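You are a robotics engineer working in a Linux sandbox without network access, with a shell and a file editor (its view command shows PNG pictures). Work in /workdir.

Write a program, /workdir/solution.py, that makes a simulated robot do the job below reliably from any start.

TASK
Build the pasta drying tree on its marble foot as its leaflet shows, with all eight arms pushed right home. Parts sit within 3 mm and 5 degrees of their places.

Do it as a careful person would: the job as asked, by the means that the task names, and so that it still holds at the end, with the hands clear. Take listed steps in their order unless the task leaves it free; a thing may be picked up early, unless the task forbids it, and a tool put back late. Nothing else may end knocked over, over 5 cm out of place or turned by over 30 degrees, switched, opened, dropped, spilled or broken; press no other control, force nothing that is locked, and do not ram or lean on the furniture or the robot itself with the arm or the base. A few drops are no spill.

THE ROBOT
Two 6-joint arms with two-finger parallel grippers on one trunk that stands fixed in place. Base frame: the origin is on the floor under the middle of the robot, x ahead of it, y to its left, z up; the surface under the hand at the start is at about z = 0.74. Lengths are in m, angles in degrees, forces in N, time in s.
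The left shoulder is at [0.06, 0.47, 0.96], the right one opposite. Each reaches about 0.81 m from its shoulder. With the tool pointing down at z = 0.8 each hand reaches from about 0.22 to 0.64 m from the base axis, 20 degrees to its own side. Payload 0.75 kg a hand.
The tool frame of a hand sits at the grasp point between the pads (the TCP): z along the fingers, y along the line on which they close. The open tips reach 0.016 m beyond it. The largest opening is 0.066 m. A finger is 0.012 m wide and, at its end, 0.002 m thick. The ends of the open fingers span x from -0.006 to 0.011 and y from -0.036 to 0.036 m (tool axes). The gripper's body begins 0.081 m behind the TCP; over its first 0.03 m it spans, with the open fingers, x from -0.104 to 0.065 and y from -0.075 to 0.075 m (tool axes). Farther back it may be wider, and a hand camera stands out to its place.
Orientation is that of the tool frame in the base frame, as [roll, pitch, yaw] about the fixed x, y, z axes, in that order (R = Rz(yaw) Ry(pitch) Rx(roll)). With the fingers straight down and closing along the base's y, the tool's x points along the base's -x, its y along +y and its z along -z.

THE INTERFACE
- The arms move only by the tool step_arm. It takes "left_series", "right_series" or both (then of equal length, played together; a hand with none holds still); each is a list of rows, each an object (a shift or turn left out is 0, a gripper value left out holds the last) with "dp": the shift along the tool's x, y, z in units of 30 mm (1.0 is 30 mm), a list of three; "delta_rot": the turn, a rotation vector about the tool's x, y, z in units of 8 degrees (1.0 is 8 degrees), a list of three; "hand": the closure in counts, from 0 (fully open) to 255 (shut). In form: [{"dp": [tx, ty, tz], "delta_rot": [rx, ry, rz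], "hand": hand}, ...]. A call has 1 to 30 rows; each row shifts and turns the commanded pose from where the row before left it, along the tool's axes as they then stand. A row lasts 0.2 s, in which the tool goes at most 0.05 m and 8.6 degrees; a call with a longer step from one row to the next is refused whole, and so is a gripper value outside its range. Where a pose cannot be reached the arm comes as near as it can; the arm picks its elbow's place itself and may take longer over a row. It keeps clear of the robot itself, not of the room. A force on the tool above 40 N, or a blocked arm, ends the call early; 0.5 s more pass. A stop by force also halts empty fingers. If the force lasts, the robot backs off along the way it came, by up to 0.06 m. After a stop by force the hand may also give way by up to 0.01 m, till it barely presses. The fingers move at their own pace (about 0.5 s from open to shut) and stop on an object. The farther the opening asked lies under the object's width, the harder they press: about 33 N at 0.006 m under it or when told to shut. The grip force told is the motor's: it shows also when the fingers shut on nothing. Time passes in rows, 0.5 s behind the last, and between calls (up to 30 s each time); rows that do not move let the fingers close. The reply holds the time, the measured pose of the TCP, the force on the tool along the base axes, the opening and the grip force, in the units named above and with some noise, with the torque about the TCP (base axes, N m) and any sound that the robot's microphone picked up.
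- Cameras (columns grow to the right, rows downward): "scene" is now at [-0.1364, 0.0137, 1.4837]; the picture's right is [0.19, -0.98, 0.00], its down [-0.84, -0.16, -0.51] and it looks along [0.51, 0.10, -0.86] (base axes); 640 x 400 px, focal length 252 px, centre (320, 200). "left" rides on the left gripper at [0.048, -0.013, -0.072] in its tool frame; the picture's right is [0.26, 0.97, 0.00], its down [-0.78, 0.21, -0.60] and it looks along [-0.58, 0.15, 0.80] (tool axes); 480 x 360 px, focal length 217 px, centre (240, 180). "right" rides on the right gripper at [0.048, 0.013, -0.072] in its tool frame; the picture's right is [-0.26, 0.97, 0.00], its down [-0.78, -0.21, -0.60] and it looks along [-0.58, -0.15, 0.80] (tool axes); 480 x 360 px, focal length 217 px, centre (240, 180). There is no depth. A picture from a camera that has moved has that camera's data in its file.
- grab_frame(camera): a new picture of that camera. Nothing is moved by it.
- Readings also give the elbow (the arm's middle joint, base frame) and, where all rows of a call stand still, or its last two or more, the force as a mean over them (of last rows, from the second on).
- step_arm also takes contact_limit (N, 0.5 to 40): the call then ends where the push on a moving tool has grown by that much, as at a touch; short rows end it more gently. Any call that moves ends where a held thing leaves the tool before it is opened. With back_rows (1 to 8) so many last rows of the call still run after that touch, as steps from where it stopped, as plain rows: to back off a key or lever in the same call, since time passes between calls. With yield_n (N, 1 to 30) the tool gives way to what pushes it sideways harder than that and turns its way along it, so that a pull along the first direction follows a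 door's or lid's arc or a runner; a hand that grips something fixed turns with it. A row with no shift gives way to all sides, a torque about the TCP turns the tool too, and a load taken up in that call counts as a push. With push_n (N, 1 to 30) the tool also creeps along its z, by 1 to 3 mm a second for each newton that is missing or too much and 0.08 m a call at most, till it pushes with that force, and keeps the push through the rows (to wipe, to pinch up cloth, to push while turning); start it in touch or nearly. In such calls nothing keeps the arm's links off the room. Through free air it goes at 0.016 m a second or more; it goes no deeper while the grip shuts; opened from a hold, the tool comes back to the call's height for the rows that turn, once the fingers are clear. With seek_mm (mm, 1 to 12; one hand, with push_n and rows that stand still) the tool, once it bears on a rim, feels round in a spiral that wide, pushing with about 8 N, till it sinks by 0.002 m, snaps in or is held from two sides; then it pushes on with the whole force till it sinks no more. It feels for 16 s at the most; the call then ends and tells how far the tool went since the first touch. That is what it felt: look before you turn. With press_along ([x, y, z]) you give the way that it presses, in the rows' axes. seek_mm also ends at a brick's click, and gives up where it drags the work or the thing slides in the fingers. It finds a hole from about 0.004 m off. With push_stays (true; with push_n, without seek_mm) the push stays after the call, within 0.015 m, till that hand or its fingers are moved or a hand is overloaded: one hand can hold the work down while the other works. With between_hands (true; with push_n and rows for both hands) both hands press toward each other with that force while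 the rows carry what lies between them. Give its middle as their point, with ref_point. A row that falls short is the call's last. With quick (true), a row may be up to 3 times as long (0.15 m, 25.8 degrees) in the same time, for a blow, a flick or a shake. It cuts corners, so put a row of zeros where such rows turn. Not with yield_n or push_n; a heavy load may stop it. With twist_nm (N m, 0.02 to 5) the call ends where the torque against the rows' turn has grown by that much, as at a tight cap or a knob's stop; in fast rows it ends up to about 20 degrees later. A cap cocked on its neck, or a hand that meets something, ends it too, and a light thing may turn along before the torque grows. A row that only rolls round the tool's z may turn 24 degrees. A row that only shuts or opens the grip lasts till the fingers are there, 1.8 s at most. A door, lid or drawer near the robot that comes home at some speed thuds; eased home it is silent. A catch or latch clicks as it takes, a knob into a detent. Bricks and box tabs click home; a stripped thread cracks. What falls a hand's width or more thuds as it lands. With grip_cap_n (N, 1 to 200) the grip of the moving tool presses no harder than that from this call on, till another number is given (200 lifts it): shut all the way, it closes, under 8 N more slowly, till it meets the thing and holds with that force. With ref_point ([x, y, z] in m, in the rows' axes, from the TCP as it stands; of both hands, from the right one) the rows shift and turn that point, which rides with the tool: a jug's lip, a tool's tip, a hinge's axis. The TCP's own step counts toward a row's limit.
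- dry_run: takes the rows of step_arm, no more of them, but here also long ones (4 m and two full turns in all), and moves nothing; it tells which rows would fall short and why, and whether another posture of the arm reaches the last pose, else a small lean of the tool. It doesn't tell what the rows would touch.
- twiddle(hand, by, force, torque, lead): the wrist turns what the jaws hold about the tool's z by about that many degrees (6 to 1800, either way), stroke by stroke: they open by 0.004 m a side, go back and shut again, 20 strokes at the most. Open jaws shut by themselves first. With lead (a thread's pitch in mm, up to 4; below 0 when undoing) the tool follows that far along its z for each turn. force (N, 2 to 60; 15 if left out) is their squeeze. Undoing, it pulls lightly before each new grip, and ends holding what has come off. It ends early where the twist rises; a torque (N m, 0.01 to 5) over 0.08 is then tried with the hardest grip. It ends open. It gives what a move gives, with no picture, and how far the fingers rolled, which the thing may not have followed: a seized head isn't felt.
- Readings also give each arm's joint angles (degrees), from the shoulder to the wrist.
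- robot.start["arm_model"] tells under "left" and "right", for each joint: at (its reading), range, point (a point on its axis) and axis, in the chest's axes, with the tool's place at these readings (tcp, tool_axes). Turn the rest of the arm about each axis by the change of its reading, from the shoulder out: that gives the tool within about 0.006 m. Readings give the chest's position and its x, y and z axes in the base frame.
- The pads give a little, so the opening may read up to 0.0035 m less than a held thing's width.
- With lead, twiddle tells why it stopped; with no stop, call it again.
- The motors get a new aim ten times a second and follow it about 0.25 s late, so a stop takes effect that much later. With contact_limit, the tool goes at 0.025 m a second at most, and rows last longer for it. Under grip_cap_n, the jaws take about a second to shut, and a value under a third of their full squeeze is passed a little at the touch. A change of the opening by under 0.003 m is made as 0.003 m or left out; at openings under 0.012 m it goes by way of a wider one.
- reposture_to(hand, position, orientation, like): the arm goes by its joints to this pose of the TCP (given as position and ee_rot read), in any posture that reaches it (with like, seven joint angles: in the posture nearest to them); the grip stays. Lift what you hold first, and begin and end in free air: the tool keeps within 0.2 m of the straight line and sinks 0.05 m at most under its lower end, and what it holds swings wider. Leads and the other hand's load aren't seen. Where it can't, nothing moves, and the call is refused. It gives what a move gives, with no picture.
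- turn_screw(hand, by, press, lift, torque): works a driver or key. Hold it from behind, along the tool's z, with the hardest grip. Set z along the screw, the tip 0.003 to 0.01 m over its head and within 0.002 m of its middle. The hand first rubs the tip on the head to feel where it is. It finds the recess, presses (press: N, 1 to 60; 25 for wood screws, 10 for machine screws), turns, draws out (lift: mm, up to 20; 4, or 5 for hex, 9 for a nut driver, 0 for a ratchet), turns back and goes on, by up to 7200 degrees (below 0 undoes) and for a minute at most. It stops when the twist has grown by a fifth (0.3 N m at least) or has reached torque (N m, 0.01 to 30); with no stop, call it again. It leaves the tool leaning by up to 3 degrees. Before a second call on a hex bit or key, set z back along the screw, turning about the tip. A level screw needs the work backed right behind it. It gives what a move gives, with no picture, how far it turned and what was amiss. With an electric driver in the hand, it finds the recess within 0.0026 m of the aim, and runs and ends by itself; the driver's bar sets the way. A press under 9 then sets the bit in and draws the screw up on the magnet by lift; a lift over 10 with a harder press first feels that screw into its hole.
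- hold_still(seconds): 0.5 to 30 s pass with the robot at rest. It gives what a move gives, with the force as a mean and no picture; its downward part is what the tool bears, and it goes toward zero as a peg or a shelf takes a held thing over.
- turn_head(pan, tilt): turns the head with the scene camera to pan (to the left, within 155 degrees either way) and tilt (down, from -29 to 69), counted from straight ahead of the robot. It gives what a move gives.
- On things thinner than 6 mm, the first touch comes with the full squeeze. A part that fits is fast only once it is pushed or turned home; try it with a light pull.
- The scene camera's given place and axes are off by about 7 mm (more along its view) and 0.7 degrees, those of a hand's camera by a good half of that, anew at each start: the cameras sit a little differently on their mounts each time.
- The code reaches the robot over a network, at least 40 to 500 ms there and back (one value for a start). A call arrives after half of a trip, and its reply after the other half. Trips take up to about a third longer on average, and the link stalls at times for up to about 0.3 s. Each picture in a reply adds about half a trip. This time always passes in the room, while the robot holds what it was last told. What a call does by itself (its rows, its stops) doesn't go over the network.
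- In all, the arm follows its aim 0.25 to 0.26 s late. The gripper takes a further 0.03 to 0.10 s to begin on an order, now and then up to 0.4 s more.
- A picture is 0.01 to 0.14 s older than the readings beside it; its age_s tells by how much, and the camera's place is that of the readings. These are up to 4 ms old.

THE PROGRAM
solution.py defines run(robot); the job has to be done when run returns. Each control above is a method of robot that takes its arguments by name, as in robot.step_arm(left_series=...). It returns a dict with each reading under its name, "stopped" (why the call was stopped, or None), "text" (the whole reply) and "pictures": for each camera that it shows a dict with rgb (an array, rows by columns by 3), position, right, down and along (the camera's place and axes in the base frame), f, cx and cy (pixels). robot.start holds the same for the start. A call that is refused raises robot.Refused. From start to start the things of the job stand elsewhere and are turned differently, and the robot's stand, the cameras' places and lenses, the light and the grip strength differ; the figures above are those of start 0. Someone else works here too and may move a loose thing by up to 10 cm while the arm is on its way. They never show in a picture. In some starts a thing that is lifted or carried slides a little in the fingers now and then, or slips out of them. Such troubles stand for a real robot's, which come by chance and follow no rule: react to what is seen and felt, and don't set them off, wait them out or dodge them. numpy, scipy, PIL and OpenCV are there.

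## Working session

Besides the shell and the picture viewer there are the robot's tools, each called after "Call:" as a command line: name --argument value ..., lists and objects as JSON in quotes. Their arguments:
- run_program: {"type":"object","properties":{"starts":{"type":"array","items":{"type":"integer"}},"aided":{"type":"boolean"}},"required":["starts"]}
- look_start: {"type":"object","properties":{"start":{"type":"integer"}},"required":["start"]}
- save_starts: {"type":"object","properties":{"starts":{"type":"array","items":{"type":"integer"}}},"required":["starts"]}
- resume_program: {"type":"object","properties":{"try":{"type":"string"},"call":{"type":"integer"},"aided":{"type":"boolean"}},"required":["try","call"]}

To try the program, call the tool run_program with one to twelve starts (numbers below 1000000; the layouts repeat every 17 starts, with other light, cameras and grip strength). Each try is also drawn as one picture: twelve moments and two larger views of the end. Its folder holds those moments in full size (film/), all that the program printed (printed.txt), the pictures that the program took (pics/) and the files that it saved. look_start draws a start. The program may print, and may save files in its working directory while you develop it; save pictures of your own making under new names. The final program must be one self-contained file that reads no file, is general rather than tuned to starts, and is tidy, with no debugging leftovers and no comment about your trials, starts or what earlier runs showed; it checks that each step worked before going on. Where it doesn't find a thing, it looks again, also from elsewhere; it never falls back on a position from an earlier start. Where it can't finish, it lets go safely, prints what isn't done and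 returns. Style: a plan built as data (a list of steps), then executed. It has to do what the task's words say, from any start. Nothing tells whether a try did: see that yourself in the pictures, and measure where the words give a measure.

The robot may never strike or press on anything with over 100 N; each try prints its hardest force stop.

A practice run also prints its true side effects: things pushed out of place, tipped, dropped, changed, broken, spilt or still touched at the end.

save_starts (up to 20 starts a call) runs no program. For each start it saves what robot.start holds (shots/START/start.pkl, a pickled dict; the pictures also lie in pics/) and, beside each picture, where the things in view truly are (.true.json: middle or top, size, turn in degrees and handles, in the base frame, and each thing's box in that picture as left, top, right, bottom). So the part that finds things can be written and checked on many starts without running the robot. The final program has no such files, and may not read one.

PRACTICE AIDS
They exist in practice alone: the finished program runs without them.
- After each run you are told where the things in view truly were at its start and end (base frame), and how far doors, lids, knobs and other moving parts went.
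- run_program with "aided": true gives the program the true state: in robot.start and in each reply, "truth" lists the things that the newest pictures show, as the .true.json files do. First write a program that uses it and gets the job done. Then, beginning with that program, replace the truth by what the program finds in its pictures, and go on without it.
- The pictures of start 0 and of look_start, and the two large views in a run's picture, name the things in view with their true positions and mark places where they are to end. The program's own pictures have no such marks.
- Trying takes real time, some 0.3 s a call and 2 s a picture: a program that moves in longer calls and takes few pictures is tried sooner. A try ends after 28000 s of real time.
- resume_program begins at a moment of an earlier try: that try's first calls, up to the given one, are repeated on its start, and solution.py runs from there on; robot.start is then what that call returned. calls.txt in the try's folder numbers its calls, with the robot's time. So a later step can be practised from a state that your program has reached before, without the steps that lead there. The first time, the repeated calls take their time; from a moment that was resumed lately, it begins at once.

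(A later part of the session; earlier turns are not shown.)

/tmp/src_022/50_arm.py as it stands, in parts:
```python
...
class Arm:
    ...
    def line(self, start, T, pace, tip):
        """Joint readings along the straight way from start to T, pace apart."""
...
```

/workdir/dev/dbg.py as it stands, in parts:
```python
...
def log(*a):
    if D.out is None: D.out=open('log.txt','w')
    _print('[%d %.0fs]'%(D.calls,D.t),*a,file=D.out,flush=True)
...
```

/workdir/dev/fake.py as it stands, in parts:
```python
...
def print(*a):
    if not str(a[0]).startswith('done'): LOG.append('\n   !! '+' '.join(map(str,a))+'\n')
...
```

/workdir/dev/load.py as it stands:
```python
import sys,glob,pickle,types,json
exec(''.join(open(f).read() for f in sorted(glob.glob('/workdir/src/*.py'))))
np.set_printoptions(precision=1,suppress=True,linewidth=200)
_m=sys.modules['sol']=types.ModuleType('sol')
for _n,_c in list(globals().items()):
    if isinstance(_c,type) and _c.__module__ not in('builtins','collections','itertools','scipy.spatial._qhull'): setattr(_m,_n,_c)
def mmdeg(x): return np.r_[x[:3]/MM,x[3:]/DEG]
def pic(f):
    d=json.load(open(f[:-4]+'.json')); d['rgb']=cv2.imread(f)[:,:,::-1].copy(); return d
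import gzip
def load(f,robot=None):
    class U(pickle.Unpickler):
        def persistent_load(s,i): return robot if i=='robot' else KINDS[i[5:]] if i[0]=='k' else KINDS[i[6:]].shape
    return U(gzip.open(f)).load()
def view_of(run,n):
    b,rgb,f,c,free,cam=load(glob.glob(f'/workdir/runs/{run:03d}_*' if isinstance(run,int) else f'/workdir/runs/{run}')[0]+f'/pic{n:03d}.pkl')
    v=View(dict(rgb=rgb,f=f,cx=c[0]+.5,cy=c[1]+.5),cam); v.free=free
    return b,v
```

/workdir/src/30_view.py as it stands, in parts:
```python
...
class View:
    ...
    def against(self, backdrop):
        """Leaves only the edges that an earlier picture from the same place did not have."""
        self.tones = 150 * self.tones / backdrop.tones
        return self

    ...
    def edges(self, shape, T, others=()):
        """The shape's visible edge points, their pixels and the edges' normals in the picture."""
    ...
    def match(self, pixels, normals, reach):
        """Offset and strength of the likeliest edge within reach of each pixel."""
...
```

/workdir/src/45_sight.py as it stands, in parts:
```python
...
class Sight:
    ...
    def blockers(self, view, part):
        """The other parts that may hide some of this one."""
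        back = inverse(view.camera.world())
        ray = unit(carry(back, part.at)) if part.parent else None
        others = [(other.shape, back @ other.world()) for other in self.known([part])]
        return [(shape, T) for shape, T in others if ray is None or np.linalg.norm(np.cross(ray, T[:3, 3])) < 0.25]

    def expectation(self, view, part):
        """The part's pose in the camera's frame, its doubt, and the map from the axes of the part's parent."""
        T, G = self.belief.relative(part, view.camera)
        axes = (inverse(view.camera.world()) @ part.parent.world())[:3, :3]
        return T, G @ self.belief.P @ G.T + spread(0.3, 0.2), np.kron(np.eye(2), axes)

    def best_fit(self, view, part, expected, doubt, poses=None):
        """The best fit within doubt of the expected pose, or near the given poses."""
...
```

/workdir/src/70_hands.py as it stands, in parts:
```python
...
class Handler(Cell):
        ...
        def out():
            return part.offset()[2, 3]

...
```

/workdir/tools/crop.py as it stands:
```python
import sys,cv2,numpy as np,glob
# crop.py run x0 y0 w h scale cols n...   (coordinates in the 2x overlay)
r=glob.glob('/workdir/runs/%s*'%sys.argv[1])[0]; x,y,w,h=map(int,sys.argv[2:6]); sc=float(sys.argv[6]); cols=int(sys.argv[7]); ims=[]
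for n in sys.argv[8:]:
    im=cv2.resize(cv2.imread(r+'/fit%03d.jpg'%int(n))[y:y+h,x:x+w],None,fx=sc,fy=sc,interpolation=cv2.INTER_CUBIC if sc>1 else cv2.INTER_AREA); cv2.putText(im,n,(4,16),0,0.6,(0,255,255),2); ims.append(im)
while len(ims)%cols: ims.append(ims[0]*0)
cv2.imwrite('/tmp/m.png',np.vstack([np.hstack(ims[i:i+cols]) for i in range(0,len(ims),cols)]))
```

View /tmp/m.png

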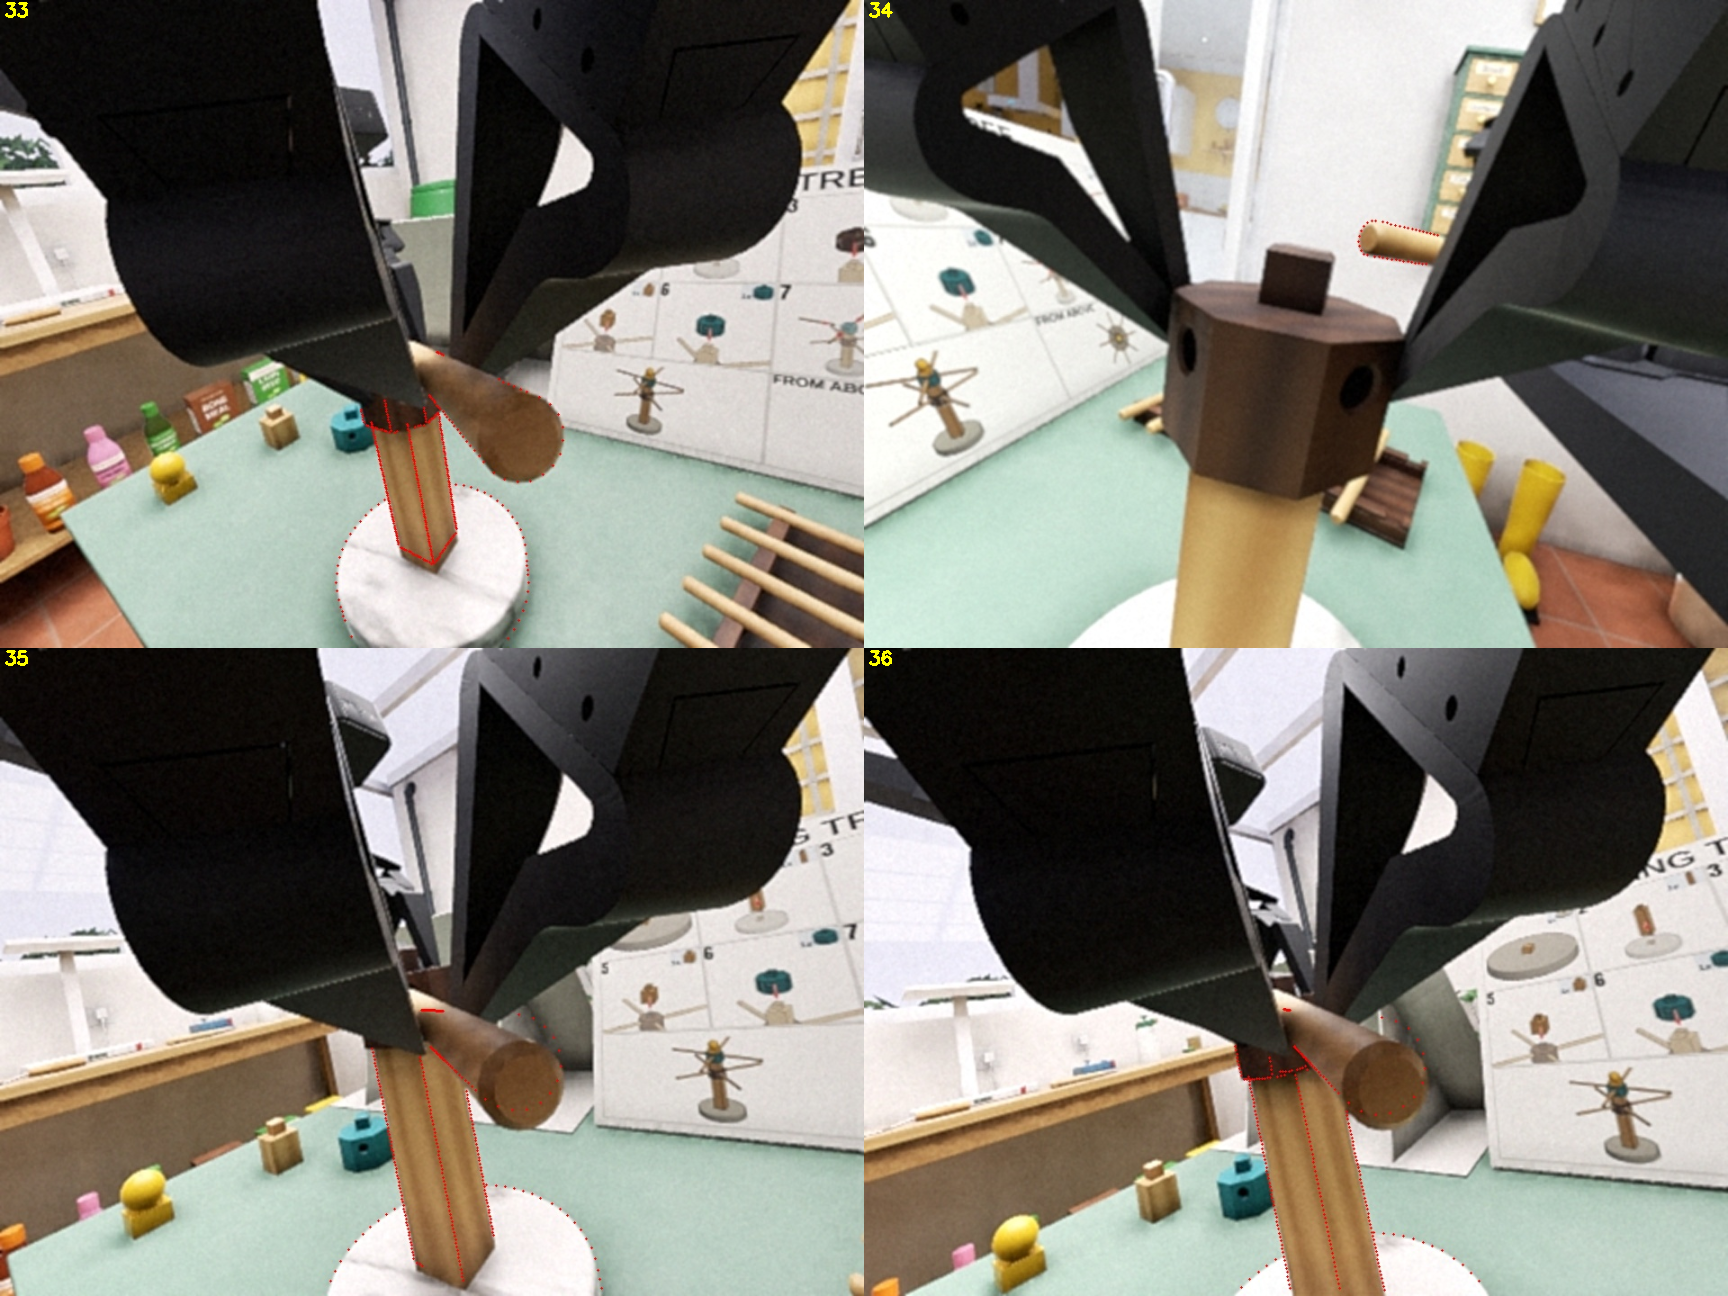

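```bash
cd /workdir && ls runs/023_start2/state* | tr '\n' ' '; n=$(grep -n "could not be taken" runs/023_start2/log.txt | head -1| cut -d: -f1); sed -n "$((n-45)),$((n+2))p" runs/023_start2/log.txt | grep -v settle | cut -c1-150
```

```text
runs/023_start2/state0000.pkl runs/023_start2/state0021.pkl runs/023_start2/state0041.pkl runs/023_start2/state0046.pkl runs/023_start2/state0071.pkl runs/023_start2/state0094.pkl runs/023_start2/state0137.pkl runs/023_start2/state0148.pkl runs/023_start2/state0176.pkl runs/023_start2/state0202.pkl runs/023_start2/state0232.pkl runs/023_start2/state0278.pkl runs/023_start2/state0326.pkl runs/023_start2/state0333.pkl runs/023_start2/state0360.pkl runs/023_start2/state0373.pkl runs/023_start2/state0407.pkl runs/023_start2/state0452.pkl runs/023_start2/state0497.pkl runs/023_start2/state0545.pkl runs/023_start2/state0562.pkl runs/023_start2/state0584.pkl runs/023_start2/state0650.pkl runs/023_start2/state0678.pkl runs/023_start2/state0704.pkl runs/023_start2/state0731.pkl runs/023_start2/state0747.pkl runs/023_start2/state0776.pkl runs/023_start2/state0805.pkl [604 1291s]  pic 145 scene
[606 1299s]  pic 146 right
[606 1299s]      ident arm 7 NO 0.62/164 [ 321.3 -109.6  741.5]
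[608 1304s]  pic 147 right
[608 1304s]      ident arm 7 NO 0.74/164 [741.3   3.6 751.9]
[610 1310s]  pic 148 right
[610 1310s]      track finial OK 0.83/145 [-1.  -2.1 -5.2 -0.4  0.  -0.2]
[610 1310s]      ident arm 7 NO 0.73/162 [246.7 232.8 740.3]
[610 1310s]      ident arm 7 NO 0.67/158 [242.6 170.3 745.8]
[612 1314s]  pic 149 right
[612 1314s]      track finial OK 0.87/134 [ 0.  -1.4 -1.8 -0.2 -0.  -0.3]
[612 1314s]      ident arm 7 NO 0.66/164 [260.2 312.6 750. ]
[612 1314s]      ident arm 7 NO 0.64/164 [274.8 309.7 747.1]
[614 1319s]  pic 150 right
[614 1319s]      track finial OK 0.86/147 [ 4.  -2.5 -2.  -0.4 -0.  -0.2]
[616 1322s]  pic 151 right
[616 1322s]      track finial OK 0.85/79 [-0.5  0.7  0.4 -0.   0.   0. ]
[616 1322s]      ident arm 7 NO 0.77/164 [239.2 343.8 746.3]
[616 1322s]      ident arm 7 NO 0.95/164 [262.9 240.6 759.9]
[616 1322s]      ident arm 7 NO 0.95/164 [259.7 152.2 765.6]
[619 1333s]  pic 152 right
[619 1333s]      ident arm 7 NO 0.64/119 [282.1 145.8 751.4]
[621 1341s]  pic 153 right
[621 1341s]      ident arm 7 NO 0.63/154 [361.1 -76.1 721.2]
[621 1341s]      ident arm 7 NO 0.62/164 [266.3 267.3 741.9]
[623 1351s]  pic 154 right
[625 1355s]  pic 155 right
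[627 1359s]  pic 156 right
[627 1359s]      ident arm 7 NO 0.70/164 [745.7   2.1 751.2]
[629 1363s]  pic 157 right
[629 1363s]      ident arm 7 OK 0.68/133 [ 307.8 -130.6  741.8]
[635 1385s]  pic 158 left
[635 1385s]      track finial OK 0.90/117 [-2.4 -0.  -3.  -0.3  0.2 -0. ]
[637 1388s]  pic 159 left
[637 1388s]      track finial OK 0.93/119 [-0.7 -1.1 -0.8  0.  -0.   0. ]
[642 1396s]   GRASPED left finial w 33.2 tilt 25 [ 0.6  0.   0.3  0.   0.1 -0. ] q [  9.  24. 128. -45.  40. 132.]
[643 1399s]   SET DOWN finial [370. 420. 740.]
[644 1399s]  pic 160 left
[644 1399s]      track finial OK 0.93/81 0.91/81 [ 0.1 -0.1  0.4  0.8  0.3  0.2]
[646 1403s]    push left [ 1.3 -1.2  3.5 -0.4 -0.1  0.4] F [-12.1   1.6  17.5] other [0.1 0.  0.1] dq10 [ 0 -5  0 -3  4 -2] [-1  1 -1 -1 -1  1] off 
[650 1408s]  pic 161 left
[650 1408s]      track finial OK 0.91/118 [ 0.5  0.4 -0.2 -0.1 -0.1 -0.3]
[650 1408s] ## trouble (push arm 4 of 4 home in the teal hub): the arm 7 could not be taken as it lay
[652 1414s]  pic 162 left
[652 1414s]      track teal hub OK 0.91/236 [ 0.5  0.1  0.7 -0.1 -0.6 11.1]
```

```bash
cd /workdir && cat > tools/before.sh <<'E'
#!/bin/bash
# before.sh run pattern lines
f=/workdir/runs/$1/log.txt
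for n in $(grep -n "$2" $f | cut -d: -f1); do echo "---- $1"; sed -n "$((n-$3)),${n}p" $f | grep -v "settle" | sed 's/dq10.*off/off/; s/  */ /g' | cut -c1-150; done
E
chmod +x tools/before.sh; tools/before.sh 023_start11 "does not go" 24
```

```text
---- 023_start11
[223 458s] pic 52 right
[223 458s] track arm 8 OK 1.00/164 [ 0. -0.1 -0.1 -0. 0. 0. ]
[228 467s] GRASPED right arm 8 w 8.7 tilt 35 [-0.1 0. 0.2 -0. 0.1 0. ] q [ 11. 29. 123. 56. 42. -131.]
[232 479s] pic 53 left
[232 479s] track dark hub OK 0.93/183 0.93/183 [ 0. 0. 0. 0. -0. 0.]
[233 479s] pic 54 right
[233 479s] track arm 8 OK 0.96/50 0.92/50 [ 1. 0.7 -1.2 -0.4 0.7 0.5]
[233 479s] track column OK 0.86/173 [1.5 2.1 1.2 1.1 0.3 0.6]
[233 479s] track dark hub OK 0.88/42 [-0.2 0.1 -1.1 -0.1 -0.1 0. ]
[233 479s] track foot OK 0.96/24 [-1.4 -0.8 -0.4 -0.2 0.2 -0.2]
[236 484s] pic 55 left
[236 484s] track arm 8 OK 0.93/44 0.93/44 [-0.1 -0.1 -0.7 -0.5 0.9 -0.1]
[239 488s] pic 56 right
[239 488s] track arm 8 OK 0.92/91 0.92/91 [ 0.2 -0.2 -0.4 0. -0. -0.2]
[239 488s] track column OK 0.98/103 [-0.4 0.2 -0.2 0.1 0.1 -0.1]
[239 488s] track foot OK 1.00/27 [-0.1 0.1 0.1 0.1 -0. 0. ]
[239 488s] track dark hub OK 0.83/36 [-0.2 0.4 0.5 -0.3 -0.2 0. ]
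[244 497s] push right [-2.5 0.6 -1.6 -0.2 0.3 0.2] F [-10.7 -15.9 0.8] other [ 2.8 1.9 -0.3] off [ 1. -2.1 21.3]
[245 501s] rock right [-1.2 -0.9 -1.7 -0.4 0.4 -0.3] F [-11.5 -18.8 0.4] other [0.5 0.3 0.1] off [ 0.8 -1.3 21.5]
[247 504s] ## trouble (push arm 3 of 4 home in the dark hub): the arm 8 does not go into its fit
---- 023_start11
[399 790s] GRASPED right arm 2 w 8.7 tilt 35 [-1.3 0. 0.5 0. -0.1 0. ] q [ 10. 36. 105. 46. 49. -118.]
[403 801s] pic 90 left
[403 801s] track teal hub OK 0.93/220 0.93/220 [0. 0. 0. 0. 0. 0.]
[404 801s] pic 91 right
[404 801s] track arm 2 OK 0.98/47 0.98/48 [ 0.8 0.7 -0.8 -0.6 1. 0.6]
[404 801s] track column OK 0.95/133 [ 3.8 0.9 1.6 0.3 -0.3 2.3]
[404 801s] track dark hub OK 0.87/116 [-0.9 0.3 -2.2 0. -0.7 3.5]
[404 801s] track spacer OK 1.00/32 [-0. 0.1 0.3 0.1 0.1 0.2]
[404 801s] track foot OK 0.86/21 [-0.3 -0.3 -0.3 -0.1 0.1 -0.1]
[404 801s] track teal hub OK 0.92/36 [-0.1 -0.3 1.7 -0.1 0.4 -0.1]
[407 807s] pic 92 left
[407 807s] track arm 2 OK 0.85/41 0.85/41 [-0.1 -0.4 -0. -0.7 1.1 -0.1]
[413 816s] pic 93 right
[413 816s] track arm 2 OK 0.98/90 0.98/90 [ 0.2 -0.1 -0.4 0.1 -0.1 -0.2]
[413 816s] track column OK 1.00/94 [ 0.1 -0. -0. 0. 0.1 0.2]
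[413 816s] track dark hub OK 0.93/86 [-0.3 -0. -0.6 -0.1 0.1 -0.1]
[413 816s] track foot OK 0.95/21 [-0.8 -0.2 -0.3 -0.1 0.1 0.2]
[413 816s] track teal hub OK 0.88/40 [-0.3 0.1 0.6 -0.2 -0.2 0.1]
[418 824s] push right [-2.7 -0.9 -2.9 -0.2 0.1 -0. ] F [-10. -13.1 -1.8] other [ 1.6 1.2 -0.1] off [ 2.6 -1. 20.7]
[419 828s] rock right [-1.1 -0.6 -2. -0.3 0.2 -0.1] F [ -8.5 -14. -3.7] other [1.2 0.8 0.2] off [ 1.5 -0.5 20.7]
[421 831s] ## trouble (push arm 1 of 4 home in the teal hub): the arm 2 does not go into its fit
---- 023_start11
[470 930s] GRASPED right arm 6 w 8.7 tilt 35 [-0.1 0.1 1.1 0. 0.1 0.1] q [ 9. 40. 97. 43. 52. -115.]
[474 941s] pic 104 left
[474 941s] track teal hub OK 0.96/207 0.96/207 [-0. 0.1 0. 0.1 0. -0. ]
[475 941s] pic 105 right
[475 941s] track arm 6 OK 0.94/51 0.94/51 [ 0.3 0.1 0. 0.4 -0.5 0.3]
[475 941s] track column OK 0.97/131 [ 4.5 2.4 2.4 0.4 -0.5 2. ]
[475 941s] track dark hub OK 0.64/117 0.88/116 [-1.3 0.9 -5.7 -0.2 0.1 4.5]
[475 941s] track spacer OK 0.94/34 [-0.2 -0. 1. 0.1 0.5 -0.3]
[475 941s] track teal hub OK 0.97/39 [-1. -0. -2.1 -0.1 -0.1 0.1]
[475 941s] track foot NO 0.47/15 [392.9 -30.9 739.9]
[478 947s] pic 106 left
[478 947s] track arm 6 OK 0.84/43 0.86/43 [-0.4 -0.5 -0.5 0. -0.1 -0.1]
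[482 952s] pic 107 right
[482 952s] track arm 6 OK 0.99/92 0.99/92 [ 0.2 0. 0.2 0. -0. -0.1]
[482 952s] track column OK 0.96/98 [ 0.5 0.7 0.5 0.2 -0. 0.7]
[482 952s] track dark hub OK 0.91/79 [ 0.1 0.1 0. 0.1 -0.2 -0. ]
[482 952s] track teal hub OK 0.89/46 [ 0.2 0.3 -0.4 -0. 0.1 0. ]
[482 952s] track foot OK 0.25/20 1.00/18 [-6. -3.4 -0.2 -0.1 0. -0.1]
[485 958s] push right [-1.7 -0.6 -2. -0.1 0.3 -0.2] F [-10.4 -16.5 -4.6] other [4. 2.6 0.4] off [ 1.9 -2.1 22.5]
[486 963s] rock right [-0.5 -0. -1.7 -0.1 0.4 -0.4] F [-10.5 -17.3 -4.3] other [ 0.5 0.5 -0.1] off [ 1.3 -2.1 21.9]
[488 965s] ## trouble (push arm 2 of 4 home in the teal hub): the arm 6 does not go into its fit
---- 023_start11
[578 1156s] track arm 3 OK 1.00/164 [-0.1 -1.1 0.3 0.2 -0.2 -0. ]
[582 1163s] GRASPED right arm 3 w 8.7 tilt 25 [-0.4 -0. -0.4 -0. 0.2 -0. ] q [ 11. 49. 74. 25. 59. -96.]
[586 1175s] pic 128 left
[586 1175s] track teal hub OK 0.97/201 0.98/201 [-0. 0. 0. 0. 0. -0.]
[587 1175s] pic 129 right
[587 1175s] track arm 3 OK 0.98/47 0.98/45 [ 0.1 0.1 0.2 0.5 -0.6 0.2]
[587 1175s] track column OK 1.00/91 [1. 2.2 0.7 0.5 0.1 0.6]
[587 1175s] track dark hub OK 0.88/91 [-1.2 0.8 -1.4 -0.3 -0. 4.1]
[587 1175s] track foot OK 0.95/38 [-0.3 0.4 0.1 0.1 0. 0.7]
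[587 1175s] track spacer NO 1.00/12 [396. -31.9 931.6]
[589 1180s] pic 130 left
[589 1180s] track arm 3 OK 0.91/45 0.89/45 [-0.9 -0.6 0.3 -0.3 0.4 -0.1]
[593 1185s] pic 131 right
[593 1185s] track arm 3 OK 0.90/93 0.90/93 [ 0.3 -0.1 0.2 0.2 -0.3 -0.2]
[593 1185s] track foot OK 0.89/36 [-0.4 0.8 0.2 0.1 -0. 0.1]
[593 1185s] track column OK 1.00/68 [-0. -0.2 -0. 0. 0.1 0.6]
[593 1185s] track teal hub OK 0.98/58 [-0. 1. 0.3 -0.1 -0.1 0.1]
[593 1185s] track dark hub OK 1.00/19 [ 0. -0.1 -0. -0. -0. -0. ]
[596 1190s] push right [-3.1 -0.6 -4.1 -0.4 0.4 0.2] F [-12. -16.7 -6.1] other [2.3 1.7 0.4] off [ 3.8 -2. 21.8]
[597 1195s] rock right [-2. -1.4 -1.6 -0.2 0.3 -0.1] F [ -7.7 -15.9 -4.9] other [0.1 0. 0.1] off [ 1.7 -0.9 21.4]
[599 1198s] ## trouble (push arm 4 of 4 home in the teal hub): the arm 3 does not go into its fit
```

```bash
cd /workdir && cat > tools/ins.py <<'E'
import sys,re,glob,numpy as np
np.set_printoptions(precision=1,suppress=True)
def nums(s): return np.array([float(x) for x in re.findall(r'-?\d+\.?\d*',s)])
for d in sorted(glob.glob('/workdir/runs/%s*'%sys.argv[1])):
    L=open(d+'/log.txt').read().split('\n'); out=[]; first=True; tips=[]; cal=[l.split('True')[-1] for l in L if 'calibrate' in l]; seq=''; last=None; cam=None; P=[]
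    for l in L:
        if ' pic ' in l: cam=l.split()[-1]
        if cam=='left' and 'track arm' in l: tips.append(re.findall(r'(\d\.\d\d)/',l)[-1][1:] if ' OK ' in l else 'no')
        if ('push right' in l or 'rock right' in l) and l.rstrip()[-1]==']' and 'off' in l:
            o=nums(l.split('off')[-1]); seq+=('r' if 'rock' in l else '')+('%.0f'%o[2] if 'rock' not in l else '')+' '
        if 'PRESSED arm' in l: P.append(nums(l.split('[')[-1])); out.append(seq.replace(' r ','r').strip()); seq=''
        if 'arm' in l and 'does not go' in l: out.append(seq.replace(' r ','r').strip()+' X'); seq=''
    print(d[-11:],cal,'\n   ',' | '.join(out),'\n    tips',' '.join(tips),'pressed',np.mean(P,0) if P else '')
E
python tools/ins.py 023
```

```text
/023_start0 [' [ 43.1 -14.1 -74.8]', ' [ 46.1  13.2 -68.7]'] 
    17 10 -0 | 17 12 0 | 16 11 -0 | 18 12 -0 | 18 11 -0 | 23r12 0 | 14 11 1 | 18 11 1 
    tips .00 .96 .89 .98 .92 .81 .97 .95 pressed [ 0.2 -0.3  0.2  0.3  0.2  0.2]
023_start10 [' [ 51.8 -13.5 -80.9]', ' [ 53.9  13.6 -74.5]'] 
    16 11 -1 -1 | 15 10 -1 | 15 10 -0 | 17 12 -0 | 18 10 -0 | 17 12 1 | 17 11 2r | 22r11 0 
    tips .97 .94 .86 .77 .94 .88 .81 .91 .89 .74 .96 .80 .78 pressed [-0.2 -0.6  0.2  0.4  0.2  0.1]
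023_start11 [' [ 49.4 -11.3 -69.7]', ' [ 47.4  10.5 -69. ]'] 
    17 10 0 | 16 10 0 | 21r X | 17 11 0 | 18 11 0 | 21r X | 16 11 -1 | 22r X | 14 8 -0 | 18 11 1 | 22r X | 17 11 -0 
    tips .94 .66 .93 .88 .93 .84 .86 .85 .93 .86 .85 .72 .89 .87 pressed [ 0.2 -0.7  0.1  0.4  0.2  0. ]
023_start12 [' [ 50.5 -12.1 -75. ]', ' [ 48.   10.5 -65.5]'] 
    16 11 -0 X | 16 11 -0 | 22r12 1 | 16 11 0 | 20r12 -0 | 22r12 1 | 22r12 0 | 21r11 0 | 22r X | 16 10 -4 -8 -12 X | 16 10 2r | -0 
    tips .00 .83 .98 .74 .98 .95 .78 .72 .96 no no .86 pressed [ 0.2 -0.5 -0.1  0.4  0.3 -0. ]
023_start13 [' [ 48.4 -15.5 -75.4]', ' [ 49.6  13.5 -71. ]'] 
    17 10 1 | 22r11 6r | 18 12 1 | 22r12 -1 
    tips no .65 .82 .86 .84 .76 .81 .88 .70 .79 .91 .83 .75 .68 .83 pressed [-0.1 -0.8  0.4  0.5  0.4 -0.1]
023_start14 [' [ 50.3 -10.3 -75.3]', ' [ 47.7  10.7 -69.9]'] 
    18 11 -1 | 16 11 -0 | 17 11 -1 | 16 10 -0 | 21r11 -1 | 22r11 -0 | 20r11 -0 | 17 11 -1 
    tips .74 .68 .77 .76 .74 .98 .91 .98 pressed [ 0.1 -0.  -0.5  0.3  0.1  0.1]
023_start15 [' [ 46.9 -12.1 -71.3]', ' [ 48.   10.1 -72.3]'] 
    22r X | 22r11 0 | 16 11 0 | 19 14r0 | 19r12 4r | 15 10 1 | 16 9 1 | 16 10 1 | 16 9 0 
    tips .00 .98 .98 .97 .00 .00 .94 .78 .91 pressed [ 0.1 -0.2  0.6  0.6  0.4 -0. ]
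023_start16 [' [ 49.6 -13.  -73.9]', ' [ 39.5   7.5 -66.6]'] 
    17 11 0 | 15 10 0 | 16 10 -0 | 16 10 0 | 16 10 0 | 17 10 1 | 16 10 0 | 22r11 -0 
    tips .83 .93 .86 .98 .93 .90 .85 .78 pressed [-0.  -0.6  0.3  0.5  0.3 -0.1]
/023_start2 [' [ 55.1 -17.2 -76.5]', ' [ 48.7  13.5 -76.8]'] 
    26r X | 16 10 -0 | 22r11 4r-3r | 16 10 1 | 17 11 1 | 16 10 1 | 16 10 -0 | 22r X | 23r X | 22r10 4r 
    tips .72 no .66 .78 no no .81 no .76 no no no no no no no .67 .81 pressed [-0.2 -0.8  0.4  0.6  0.4 -0.2]
/023_start7 [' [ 43.6 -12.4 -74.8]', ' [ 53.3   9.6 -72.6]'] 
    21r11 0 | 16 10 0 | 16 10 -0 | 16 10 0 | 16 10 0 | 23r11 0 | 23r11 1 | 15 9 1 
    tips .93 .96 .92 .00 .80 .86 .85 .79 pressed [ 0.6 -0.4  0.4  0.4  0.3 -0.1]
/023_start8 [' [ 50.1 -11.2 -69.7]', ' [ 39.7  11.6 -70.6]'] 
    15 10 0 | 16 10 0 | 16 10 -0 | 21r11 1 | 22r11 0 | 23r12 1 | 16 11 -0 | 16 9 0 
    tips .85 .90 .91 .74 .97 .88 .86 .88 pressed [ 0.5 -0.6  0.3  0.5  0.1 -0.1]
/023_start9 [' [ 40.9 -12.3 -69.5]', ' [ 39.5  17.3 -67.5]'] 
    19 12 -1 | 16 11 2r2r2r | 22r X | 17 10 0 | 17 11 2r | 16 11 1 | 15 10 0 | 16 10 1 | 17 12 1 
    tips .69 .88 .00 .98 .61 .86 .98 .77 .92 pressed [ 0.8 -0.6  0.8  0.5 -0.   0.1]
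```

```bash
cd /workdir && grep -A1 " left$" runs/023_start2/log.txt | grep -B1 "track arm" | grep -v "^--" | paste - - | sed 's/  */ /g' | cut -c1-120 | head -20; cat > /tmp/t_tip.py <<'E'
exec(open('/workdir/dev/load.py').read())
ims=[]
for run,nb,n in (('023_start2',32,34),('023_start2',41,43),('023_start2',41,44),('023_start2',54,56)):
    b0,v0=view_of(run,nb); b,v=view_of(run,n); p=b.right.load
    v.against(v0); T,doubt,_=b.expectation(v,p); f=b.best_fit(v,p,T,doubt)
    pts,px,nr=v.edges(p.shape,f.T,b.blockers(v,p)); off,st=v.match(px,nr,2)
    c=px.mean(0).astype(int); x0,y0=c-[36,24]; S=10
    row=[]
    for im in (v.rgb,v.tones.clip(0,255).astype(np.uint8)):
        im=cv2.resize(im[y0:y0+48,x0:x0+72,::-1],None,fx=S,fy=S,interpolation=cv2.INTER_CUBIC)
        for q,o,s,nn in zip(px,off,st,nr):
            a=((q-[x0,y0]+.5)*S).astype(int); e=((q+o*nn-[x0,y0]+.5)*S).astype(int)
            cv2.circle(im,tuple(a),2,(0,0,255),-1); cv2.line(im,tuple(a),tuple(e),(255,0,0),1)
        row.append(im[::-1,::-1])
    ims.append(np.hstack(row)); print(f.share,f.count)
cv2.imwrite('/tmp/m.png',cv2.resize(np.vstack(ims),None,fx=.7,fy=.7,interpolation=cv2.INTER_AREA))
E
python /tmp/t_tip.py
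```

```text
[122 265s] pic 34 left	[122 265s] track arm 7 OK 0.65/40 0.72/40 [-0.2 -2.4 -2.8 -0.1 0.2 -0.2]
[162 347s] pic 43 left	[162 347s] track arm 8 NO 0.63/41 0.66/41 [374.5 14.8 954.2]
[164 350s] pic 44 left	[164 350s] track arm 8 OK 0.64/58 0.66/58 [-0.4 -1.3 -0.2 0.1 -0. -0. ]
[216 469s] pic 56 left	[216 469s] track arm 6 OK 0.75/40 0.78/40 [-2.6 -1.5 -0.4 0.6 -0.7 0. ]
[262 582s] pic 66 left	[262 582s] track arm 5 NO 0.59/44 0.59/44 [385.4 9.1 953.5]
[264 584s] pic 67 left	[264 584s] track arm 5 NO 0.58/62 0.58/62 [396.8 23.2 953.6]
[313 692s] pic 78 left	[313 692s] track arm 4 OK 0.81/42 0.81/42 [-0.7 -0.8 -1.5 0.4 -0.4 -0. ]
[434 922s] pic 104 left	[434 922s] track arm 2 NO 0.65/40 0.65/40 [ 379.7 15.8 1033.4]
[436 924s] pic 105 left	[436 924s] track arm 2 OK 0.63/57 0.76/58 [ 0.1 -1.5 -0.8 -0.3 0.5 -0.2]
[483 1030s] pic 115 left	[483 1030s] track arm 3 NO 0.52/44 0.52/44 [ 387.3 7.4 1035.5]
[485 1032s] pic 116 left	[485 1032s] track arm 3 NO 0.55/62 0.56/63 [ 398.9 23. 1035.2]
[532 1137s] pic 126 left	[532 1137s] track arm 1 NO 0.51/43 0.52/44 [ 393.6 3.7 1033.2]
[534 1140s] pic 127 left	[534 1140s] track arm 1 NO 0.51/59 0.51/59 [ 402.5 19.1 1032. ]
[550 1168s] pic 131 left	[550 1168s] track arm 1 NO 0.52/42 0.52/42 [ 393.4 4.8 1032.1]
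[552 1170s] pic 132 left	[552 1170s] track arm 1 NO 0.55/60 0.55/60 [ 403.2 20.9 1033. ]
[567 1196s] pic 137 left	[567 1196s] track arm 1 NO 0.53/40 0.53/40 [ 392.2 6. 1032.4]
[569 1199s] pic 138 left	[569 1199s] track arm 1 OK 0.53/60 0.67/61 [ 0.3 -1.6 -1. -0.3 0.1 -0.3]
0.65 40
0.6341463414634146 41
0.6379310344827587 58
0.75 40
```

View /tmp/m.png

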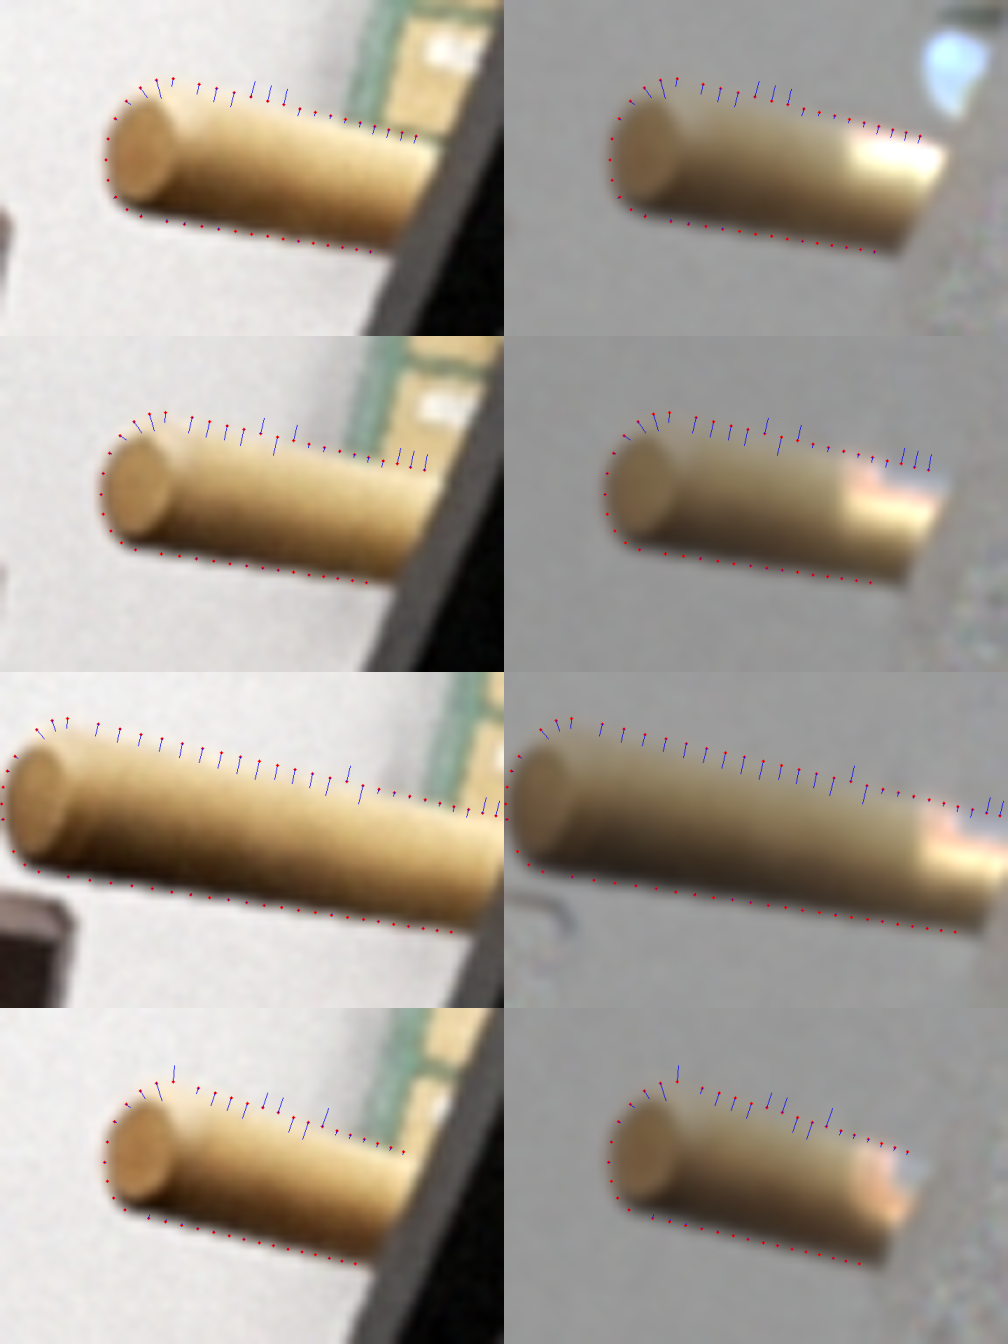

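```bash
cd /workdir && tools/before.sh 023_start12 "arm 5 does not go" 12;  tools/before.sh 023_start12 "arm 7 is not quite" 112 | cut -c1-170
```

```text
---- 023_start12
[220 405s] pic 55 right
[220 405s] track arm 5 OK 0.96/93 0.96/94 [ 0.3 0.1 -0.1 0.2 -0.3 -0. ]
[220 405s] track foot OK 0.93/46 [-0.4 -1.1 -0.1 -0. -0. -0.4]
[220 405s] track dark hub OK 0.90/63 [ 0.1 -0.4 0.5 0. -0.1 0.3]
[220 405s] track column OK 0.97/69 [ 0.1 -0.1 -0.1 -0.1 0. 0.3]
[223 409s] push right [ 0.3 -0.1 0.1 0. -0.1 -0.1] F [ -4.7 -12. -0.4] other [ 0.4 0.3 -0.1] off [-0.2 0.3 16.3]
[224 411s] push right [-0.4 -0.6 0. 0.1 0.3 0. ] F [ -4.8 -11.6 -1.1] other [0. 0. 0.] off [-0.5 0.5 11.1]
[225 413s] push right [-1.5 -1.3 -0.5 0.1 0.3 -0.2] F [ -9.4 -15.2 -0.4] other [ 1.2 0.5 -0. ] off [ 0. -0. -0.2]
[226 413s] pic 56 right
[226 413s] track arm 5 OK 0.83/77 0.99/77 [ 1. -0.7 -3.3 -0.9 1.5 -0.7]
[226 413s] track dark hub OK 0.90/48 [ 0.1 0.3 0.2 0. -0.1 0.1]
[228 417s] ## trouble (push arm 1 of 4 home in the dark hub): the arm 5 does not go into its fit
---- 023_start12
[599 1158s] pic 136 left
[599 1158s] track teal hub OK 0.96/225 [ 3.1 2.1 -2.5 -0.4 0.4 0.7]
[599 1158s] track spacer OK 0.90/42 [-0. -0.2 -0. -0.3 0.1 0.8]
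[599 1158s] truth foot [381, -47, 760] y131 t0 | column [381, -47, 838] y130 t0 | dark hub [381, -47, 921] y-141 t0 | spacer [382, -47, 959] y-142 t0 
[604 1166s] GRASPED left teal hub w 55.5 tilt 46 [ 1.4 -0. 0.2 -0. 0.3 0. ] q [-69. 35. 58. 40. 68. -73.]
[607 1185s] TURNED -97 -96.3 F [ 13.7 -12. 5.9] [381. -49.1 740. ]
[608 1187s] TURNED 2 2.8 F [-11.1 9.8 -3.7] [381. -49.1 740. ]
[609 1187s] pic 137 left
[609 1187s] track teal hub OK 0.98/202 0.98/202 [ 0.5 0.2 0.4 -0.1 -0.3 1.6]
[611 1194s] pic 138 right
[611 1194s] track arm 7 NO 0.00/164 0.45/121 [ 546.6 -323.6 761. ]
[611 1194s] ident arm 7 NO 0.63/132 [ 639.2 -153.4 736.8]
[611 1194s] ## trouble (push arm 4 of 4 home in the teal hub): the arm 7 was not seen where it should be
[613 1201s] pic 139 right
[615 1206s] pic 140 scene
[617 1212s] pic 141 right
[619 1217s] pic 142 right
[619 1217s] ident arm 7 OK 1.00/164 [ 351.6 -404.2 761. ]
[621 1224s] pic 143 right
[621 1224s] track arm 7 OK 0.98/164 [-1.2 -0.9 1.2 0. -0.1 0.1]
[623 1226s] pic 144 right
[623 1226s] track arm 7 OK 0.98/164 [-0.4 0.1 0.1 0. -0.1 0. ]
[627 1233s] GRASPED right arm 7 w 8.9 tilt 25 [ 1. -0. 0.1 -0. 0.1 -0.1] q [ 36. 21. 132. -42. 40. 137.]
[630 1241s] pic 145 left
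[630 1241s] track teal hub OK 0.98/204 0.98/204 [-0. -0.2 0. -0.3 0.1 0. ]
[631 1241s] pic 146 right
[631 1241s] track arm 7 OK 0.43/49 0.97/97 [ 0.2 0.7 -18.4 -11.2 17.1 0.5]
[631 1241s] track column OK 0.91/105 [ 4.1 -1.3 0.8 0.1 -0.2 -0.2]
[631 1241s] track foot OK 0.71/41 0.95/41 [-4.2 -0.2 -1.2 -0.2 0.1 0. ]
[631 1241s] track dark hub OK 0.93/90 [ 0.3 0.5 -0.7 -0.2 -0.5 6. ]
[631 1241s] track spacer OK 0.89/27 [-0.3 0.3 0.6 -0. 0. -2.5]
[631 1241s] track teal hub OK 0.96/27 [-0.6 0.7 -1.7 0. -0.2 0. ]
[633 1246s] pic 147 left
[633 1246s] track arm 7 OK 0.96/46 0.96/46 [ 0.8 -0.7 -1.5 -0.4 0.5 -0.1]
[636 1250s] pic 148 right
[636 1250s] track arm 7 OK 0.92/97 0.90/97 [-0.2 -0.2 0.4 -0.1 0. -0.1]
[636 1250s] track dark hub OK 0.88/91 [-0.1 -0.5 -0.6 -0.1 -0.1 0.2]
[636 1250s] track column OK 0.99/128 [-0.2 0.7 -0.1 0.1 0.1 4. ]
[636 1250s] track foot OK 1.00/20 [-0.4 -0.1 -0.2 -0. 0.1 -0. ]
[636 1250s] track spacer OK 0.89/18 0.90/29 [-0.1 0.2 0.5 0.7 0.5 0.4]
[636 1250s] track teal hub OK 0.88/24 [-0.1 -0.2 -0. -0. -0.1 0. ]
[641 1258s] push right [-4.5 1.8 -3.6 -0. 0.5 0.4] F [ -9.5 -15.2 -2.3] other [2.5 1.8 0.1] off [ 3.3 -4.4 21.9]
[642 1262s] rock right [-2.9 0.6 -3.2 -0.2 0.5 0.3] F [ -6.5 -15. -3.7] other [ 0.5 0.4 -0. ] off [ 2.8 -2.3 21.9]
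[644 1265s] ## trouble (push arm 4 of 4 home in the teal hub): the arm 7 does not go into its fit
[646 1267s] pic 149 left
[646 1267s] track teal hub OK 0.98/204 0.98/204 [-0. -0.1 0. -0.3 0.1 0.1]
[647 1267s] pic 150 right
[647 1267s] track arm 7 OK 0.81/53 0.78/89 [-8.5 -4. -7.3 -9.8 17.5 2. ]
[647 1267s] track dark hub OK 0.73/165 0.76/153 [ 0. 1. 0.4 0.2 -0.1 0.1]
[647 1267s] track teal hub OK 0.63/139 0.63/139 [-0. -0.3 -0.5 -0. 0.1 0.1]
[647 1267s] track spacer OK 0.76/34 0.85/39 [-0.1 0.1 -0. 0.1 0.1 -0. ]
[647 1267s] track column OK 1.00/49 [ 0. 0.1 -0. -0. -0. -0.1]
[649 1271s] pic 151 left
[649 1271s] track arm 7 NO 0.50/42 0.50/42 [ 302.4 -98.4 1030.5]
[652 1274s] pic 152 left
[652 1274s] track arm 7 NO 0.54/59 0.69/35 [ 316.6 -88.9 1029.9]
[656 1280s] pic 153 right
[656 1280s] track arm 7 OK 0.74/78 0.76/82 [ 0.2 0.4 1.5 0.5 -0.6 0.4]
[656 1280s] track dark hub OK 0.89/149 [0.1 1.1 0.5 0.2 0.2 0.1]
[656 1280s] track teal hub OK 0.72/85 0.72/85 [-0.2 -0.1 0.3 0.1 0.1 0.2]
[656 1280s] track spacer OK 0.82/38 [-0.1 -0. 0. 0. 0. -0.1]
[661 1288s] push right [-0.4 1.3 -0.1 0.3 -0. 0.1] F [ -5.4 -12.2 -0.6] other [0. 0. 0.] off [-0.2 -0.6 15.6]
[662 1289s] push right [-0.8 0.8 0.5 0.3 -0. 0.2] F [ -5.9 -11.9 -0.2] other [0. 0. 0.] off [-0.9 -0.4 10.2]
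[663 1291s] push right [-1.3 1.1 0.4 0.2 -0.1 0.2] F [ -5.2 -12.2 -0.1] other [0. 0. 0.] off [-0.6 -0.8 -3.5]
[664 1292s] push right [-1. 1.1 0.5 0.3 -0.1 0.2] F [ -5. -12.1 0. ] other [-0. 0. 0.] off [-0.8 -0.8 -7.8]
[665 1293s] push right [-1.1 1.2 -0.2 0.3 -0. 0.2] F [ -5.5 -11.2 0.5] other [0. 0. 0.] off [ -0.3 -0.9 -11.8]
[666 1293s] pic 154 right
[666 1293s] track arm 7 OK 0.57/53 0.91/56 [ 0.8 -0.8 8.2 12.5 -17.8 -1.7]
[666 1293s] track teal hub OK 0.93/54 [-0.1 -0.1 -0.4 -0. 0. 0.2]
[668 1298s] ## trouble (push arm 4 of 4 home in the teal hub): the arm 7 does not go into its fit
[670 1302s] pic 155 left
[670 1302s] track teal hub OK 0.97/203 0.97/203 [ 0. 0.1 0. -0. -0. 0. ]
[671 1302s] pic 156 right
[671 1302s] track arm 7 OK 0.75/60 0.74/72 [ 0.4 0.2 -0.3 -0. 0. -0.1]
[671 1302s] track dark hub OK 0.88/136 [ 0.1 -0.5 -0.6 -0.1 -0. -0.1]
[671 1302s] track teal hub OK 0.84/106 [ 0. 0. -0.1 -0. 0. -0.1]
[671 1302s] track spacer OK 1.00/33 [-0.3 -0.2 -0. -0.1 0.1 0.2]
[671 1302s] track column OK 0.92/64 [ 0.2 -0.2 -0. -0.1 -0.1 -0.2]
[674 1307s] pic 157 left
[674 1307s] track arm 7 OK 0.90/49 0.86/50 [ 2.3 0.3 -0.6 -0.2 0. -0.2]
[677 1311s] pic 158 right
[677 1311s] track arm 7 OK 0.78/100 0.91/98 [ 3. 1.7 -0.3 -0.2 0.1 -0.2]
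[677 1311s] track column OK 0.97/138 [ 0.8 -0.4 0.1 -0. -0.1 -0.3]
[677 1311s] track dark hub OK 0.91/93 [ 0.2 -0. -0.2 0. -0. -0.2]
[677 1311s] track foot OK 1.00/22 [-0.1 -0.1 -0.1 -0. 0. -0. ]
[677 1311s] track spacer OK 1.00/15 [-0.1 0.1 0. -0. -0. -0.1]
[677 1311s] track teal hub NO 0.89/18 0.89/18 [383.2 -46.5 972.4]
[679 1315s] push right [ 0.5 -1. 0.4 0.3 -0.1 -0.3] F [ -5.1 -11.7 -2.1] other [0. 0. 0.] off [ 0.1 -0.9 16.1]
[680 1316s] push right [-0.3 -0.2 0. -0.1 0.1 0. ] F [ -6. -11.3 -1.6] other [0. 0. 0.] off [-0. -1.6 10.3]
[681 1318s] push right [-1.9 -1.8 -2.5 -0.3 0.5 -0.1] F [-10.9 -17.9 -1.8] other [ 3. 2. -0.2] off [ 1.7 -1.8 2.2]
[682 1322s] rock right [-0.8 -1.6 -0.9 -0.6 0. -0.3] F [-1.1 0.4 -9.9] other [-1.5 -0.9 0. ] off [ 0.1 -1. -0.6]
[683 1322s] pic 159 right
[683 1322s] track arm 7 OK 0.89/84 0.89/83 [ 0.1 -0.2 0.5 0.6 -0.5 -0.4]
[683 1322s] track teal hub OK 0.88/24 [ 0.3 -0.1 0.3 0. -0. -0. ]
[683 1322s] PRESSED arm 7 [-0.2 -1. -0.4 0.6 0.2 0.1]
[687 1328s] pic 160 right
[687 1328s] track teal hub OK 0.91/114 [ 0. 0.6 0.6 0. -0.1 0.2]
[687 1328s] track arm 7 OK 0.96/140 [-2.6 -1. 1.5 -0.4 0.8 -0.5]
[687 1328s] PROUD arm 7 2.3 [ 0.7 -0.4 2.3 0.4 0.9 -0.1] foot [383, -45, 760] y41 t0 | column [383, -45, 839] y39 t0 | dark hub [383, -45, 922] y127 t
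[687 1328s] ## trouble (push arm 4 of 4 home in the teal hub): the arm 7 is not quite home
```

```bash
cd /workdir && python tools/crop.py 023_start12 300 200 480 420 1.2 3 146 148 150 153 154 156
```

```text
(no output)
```

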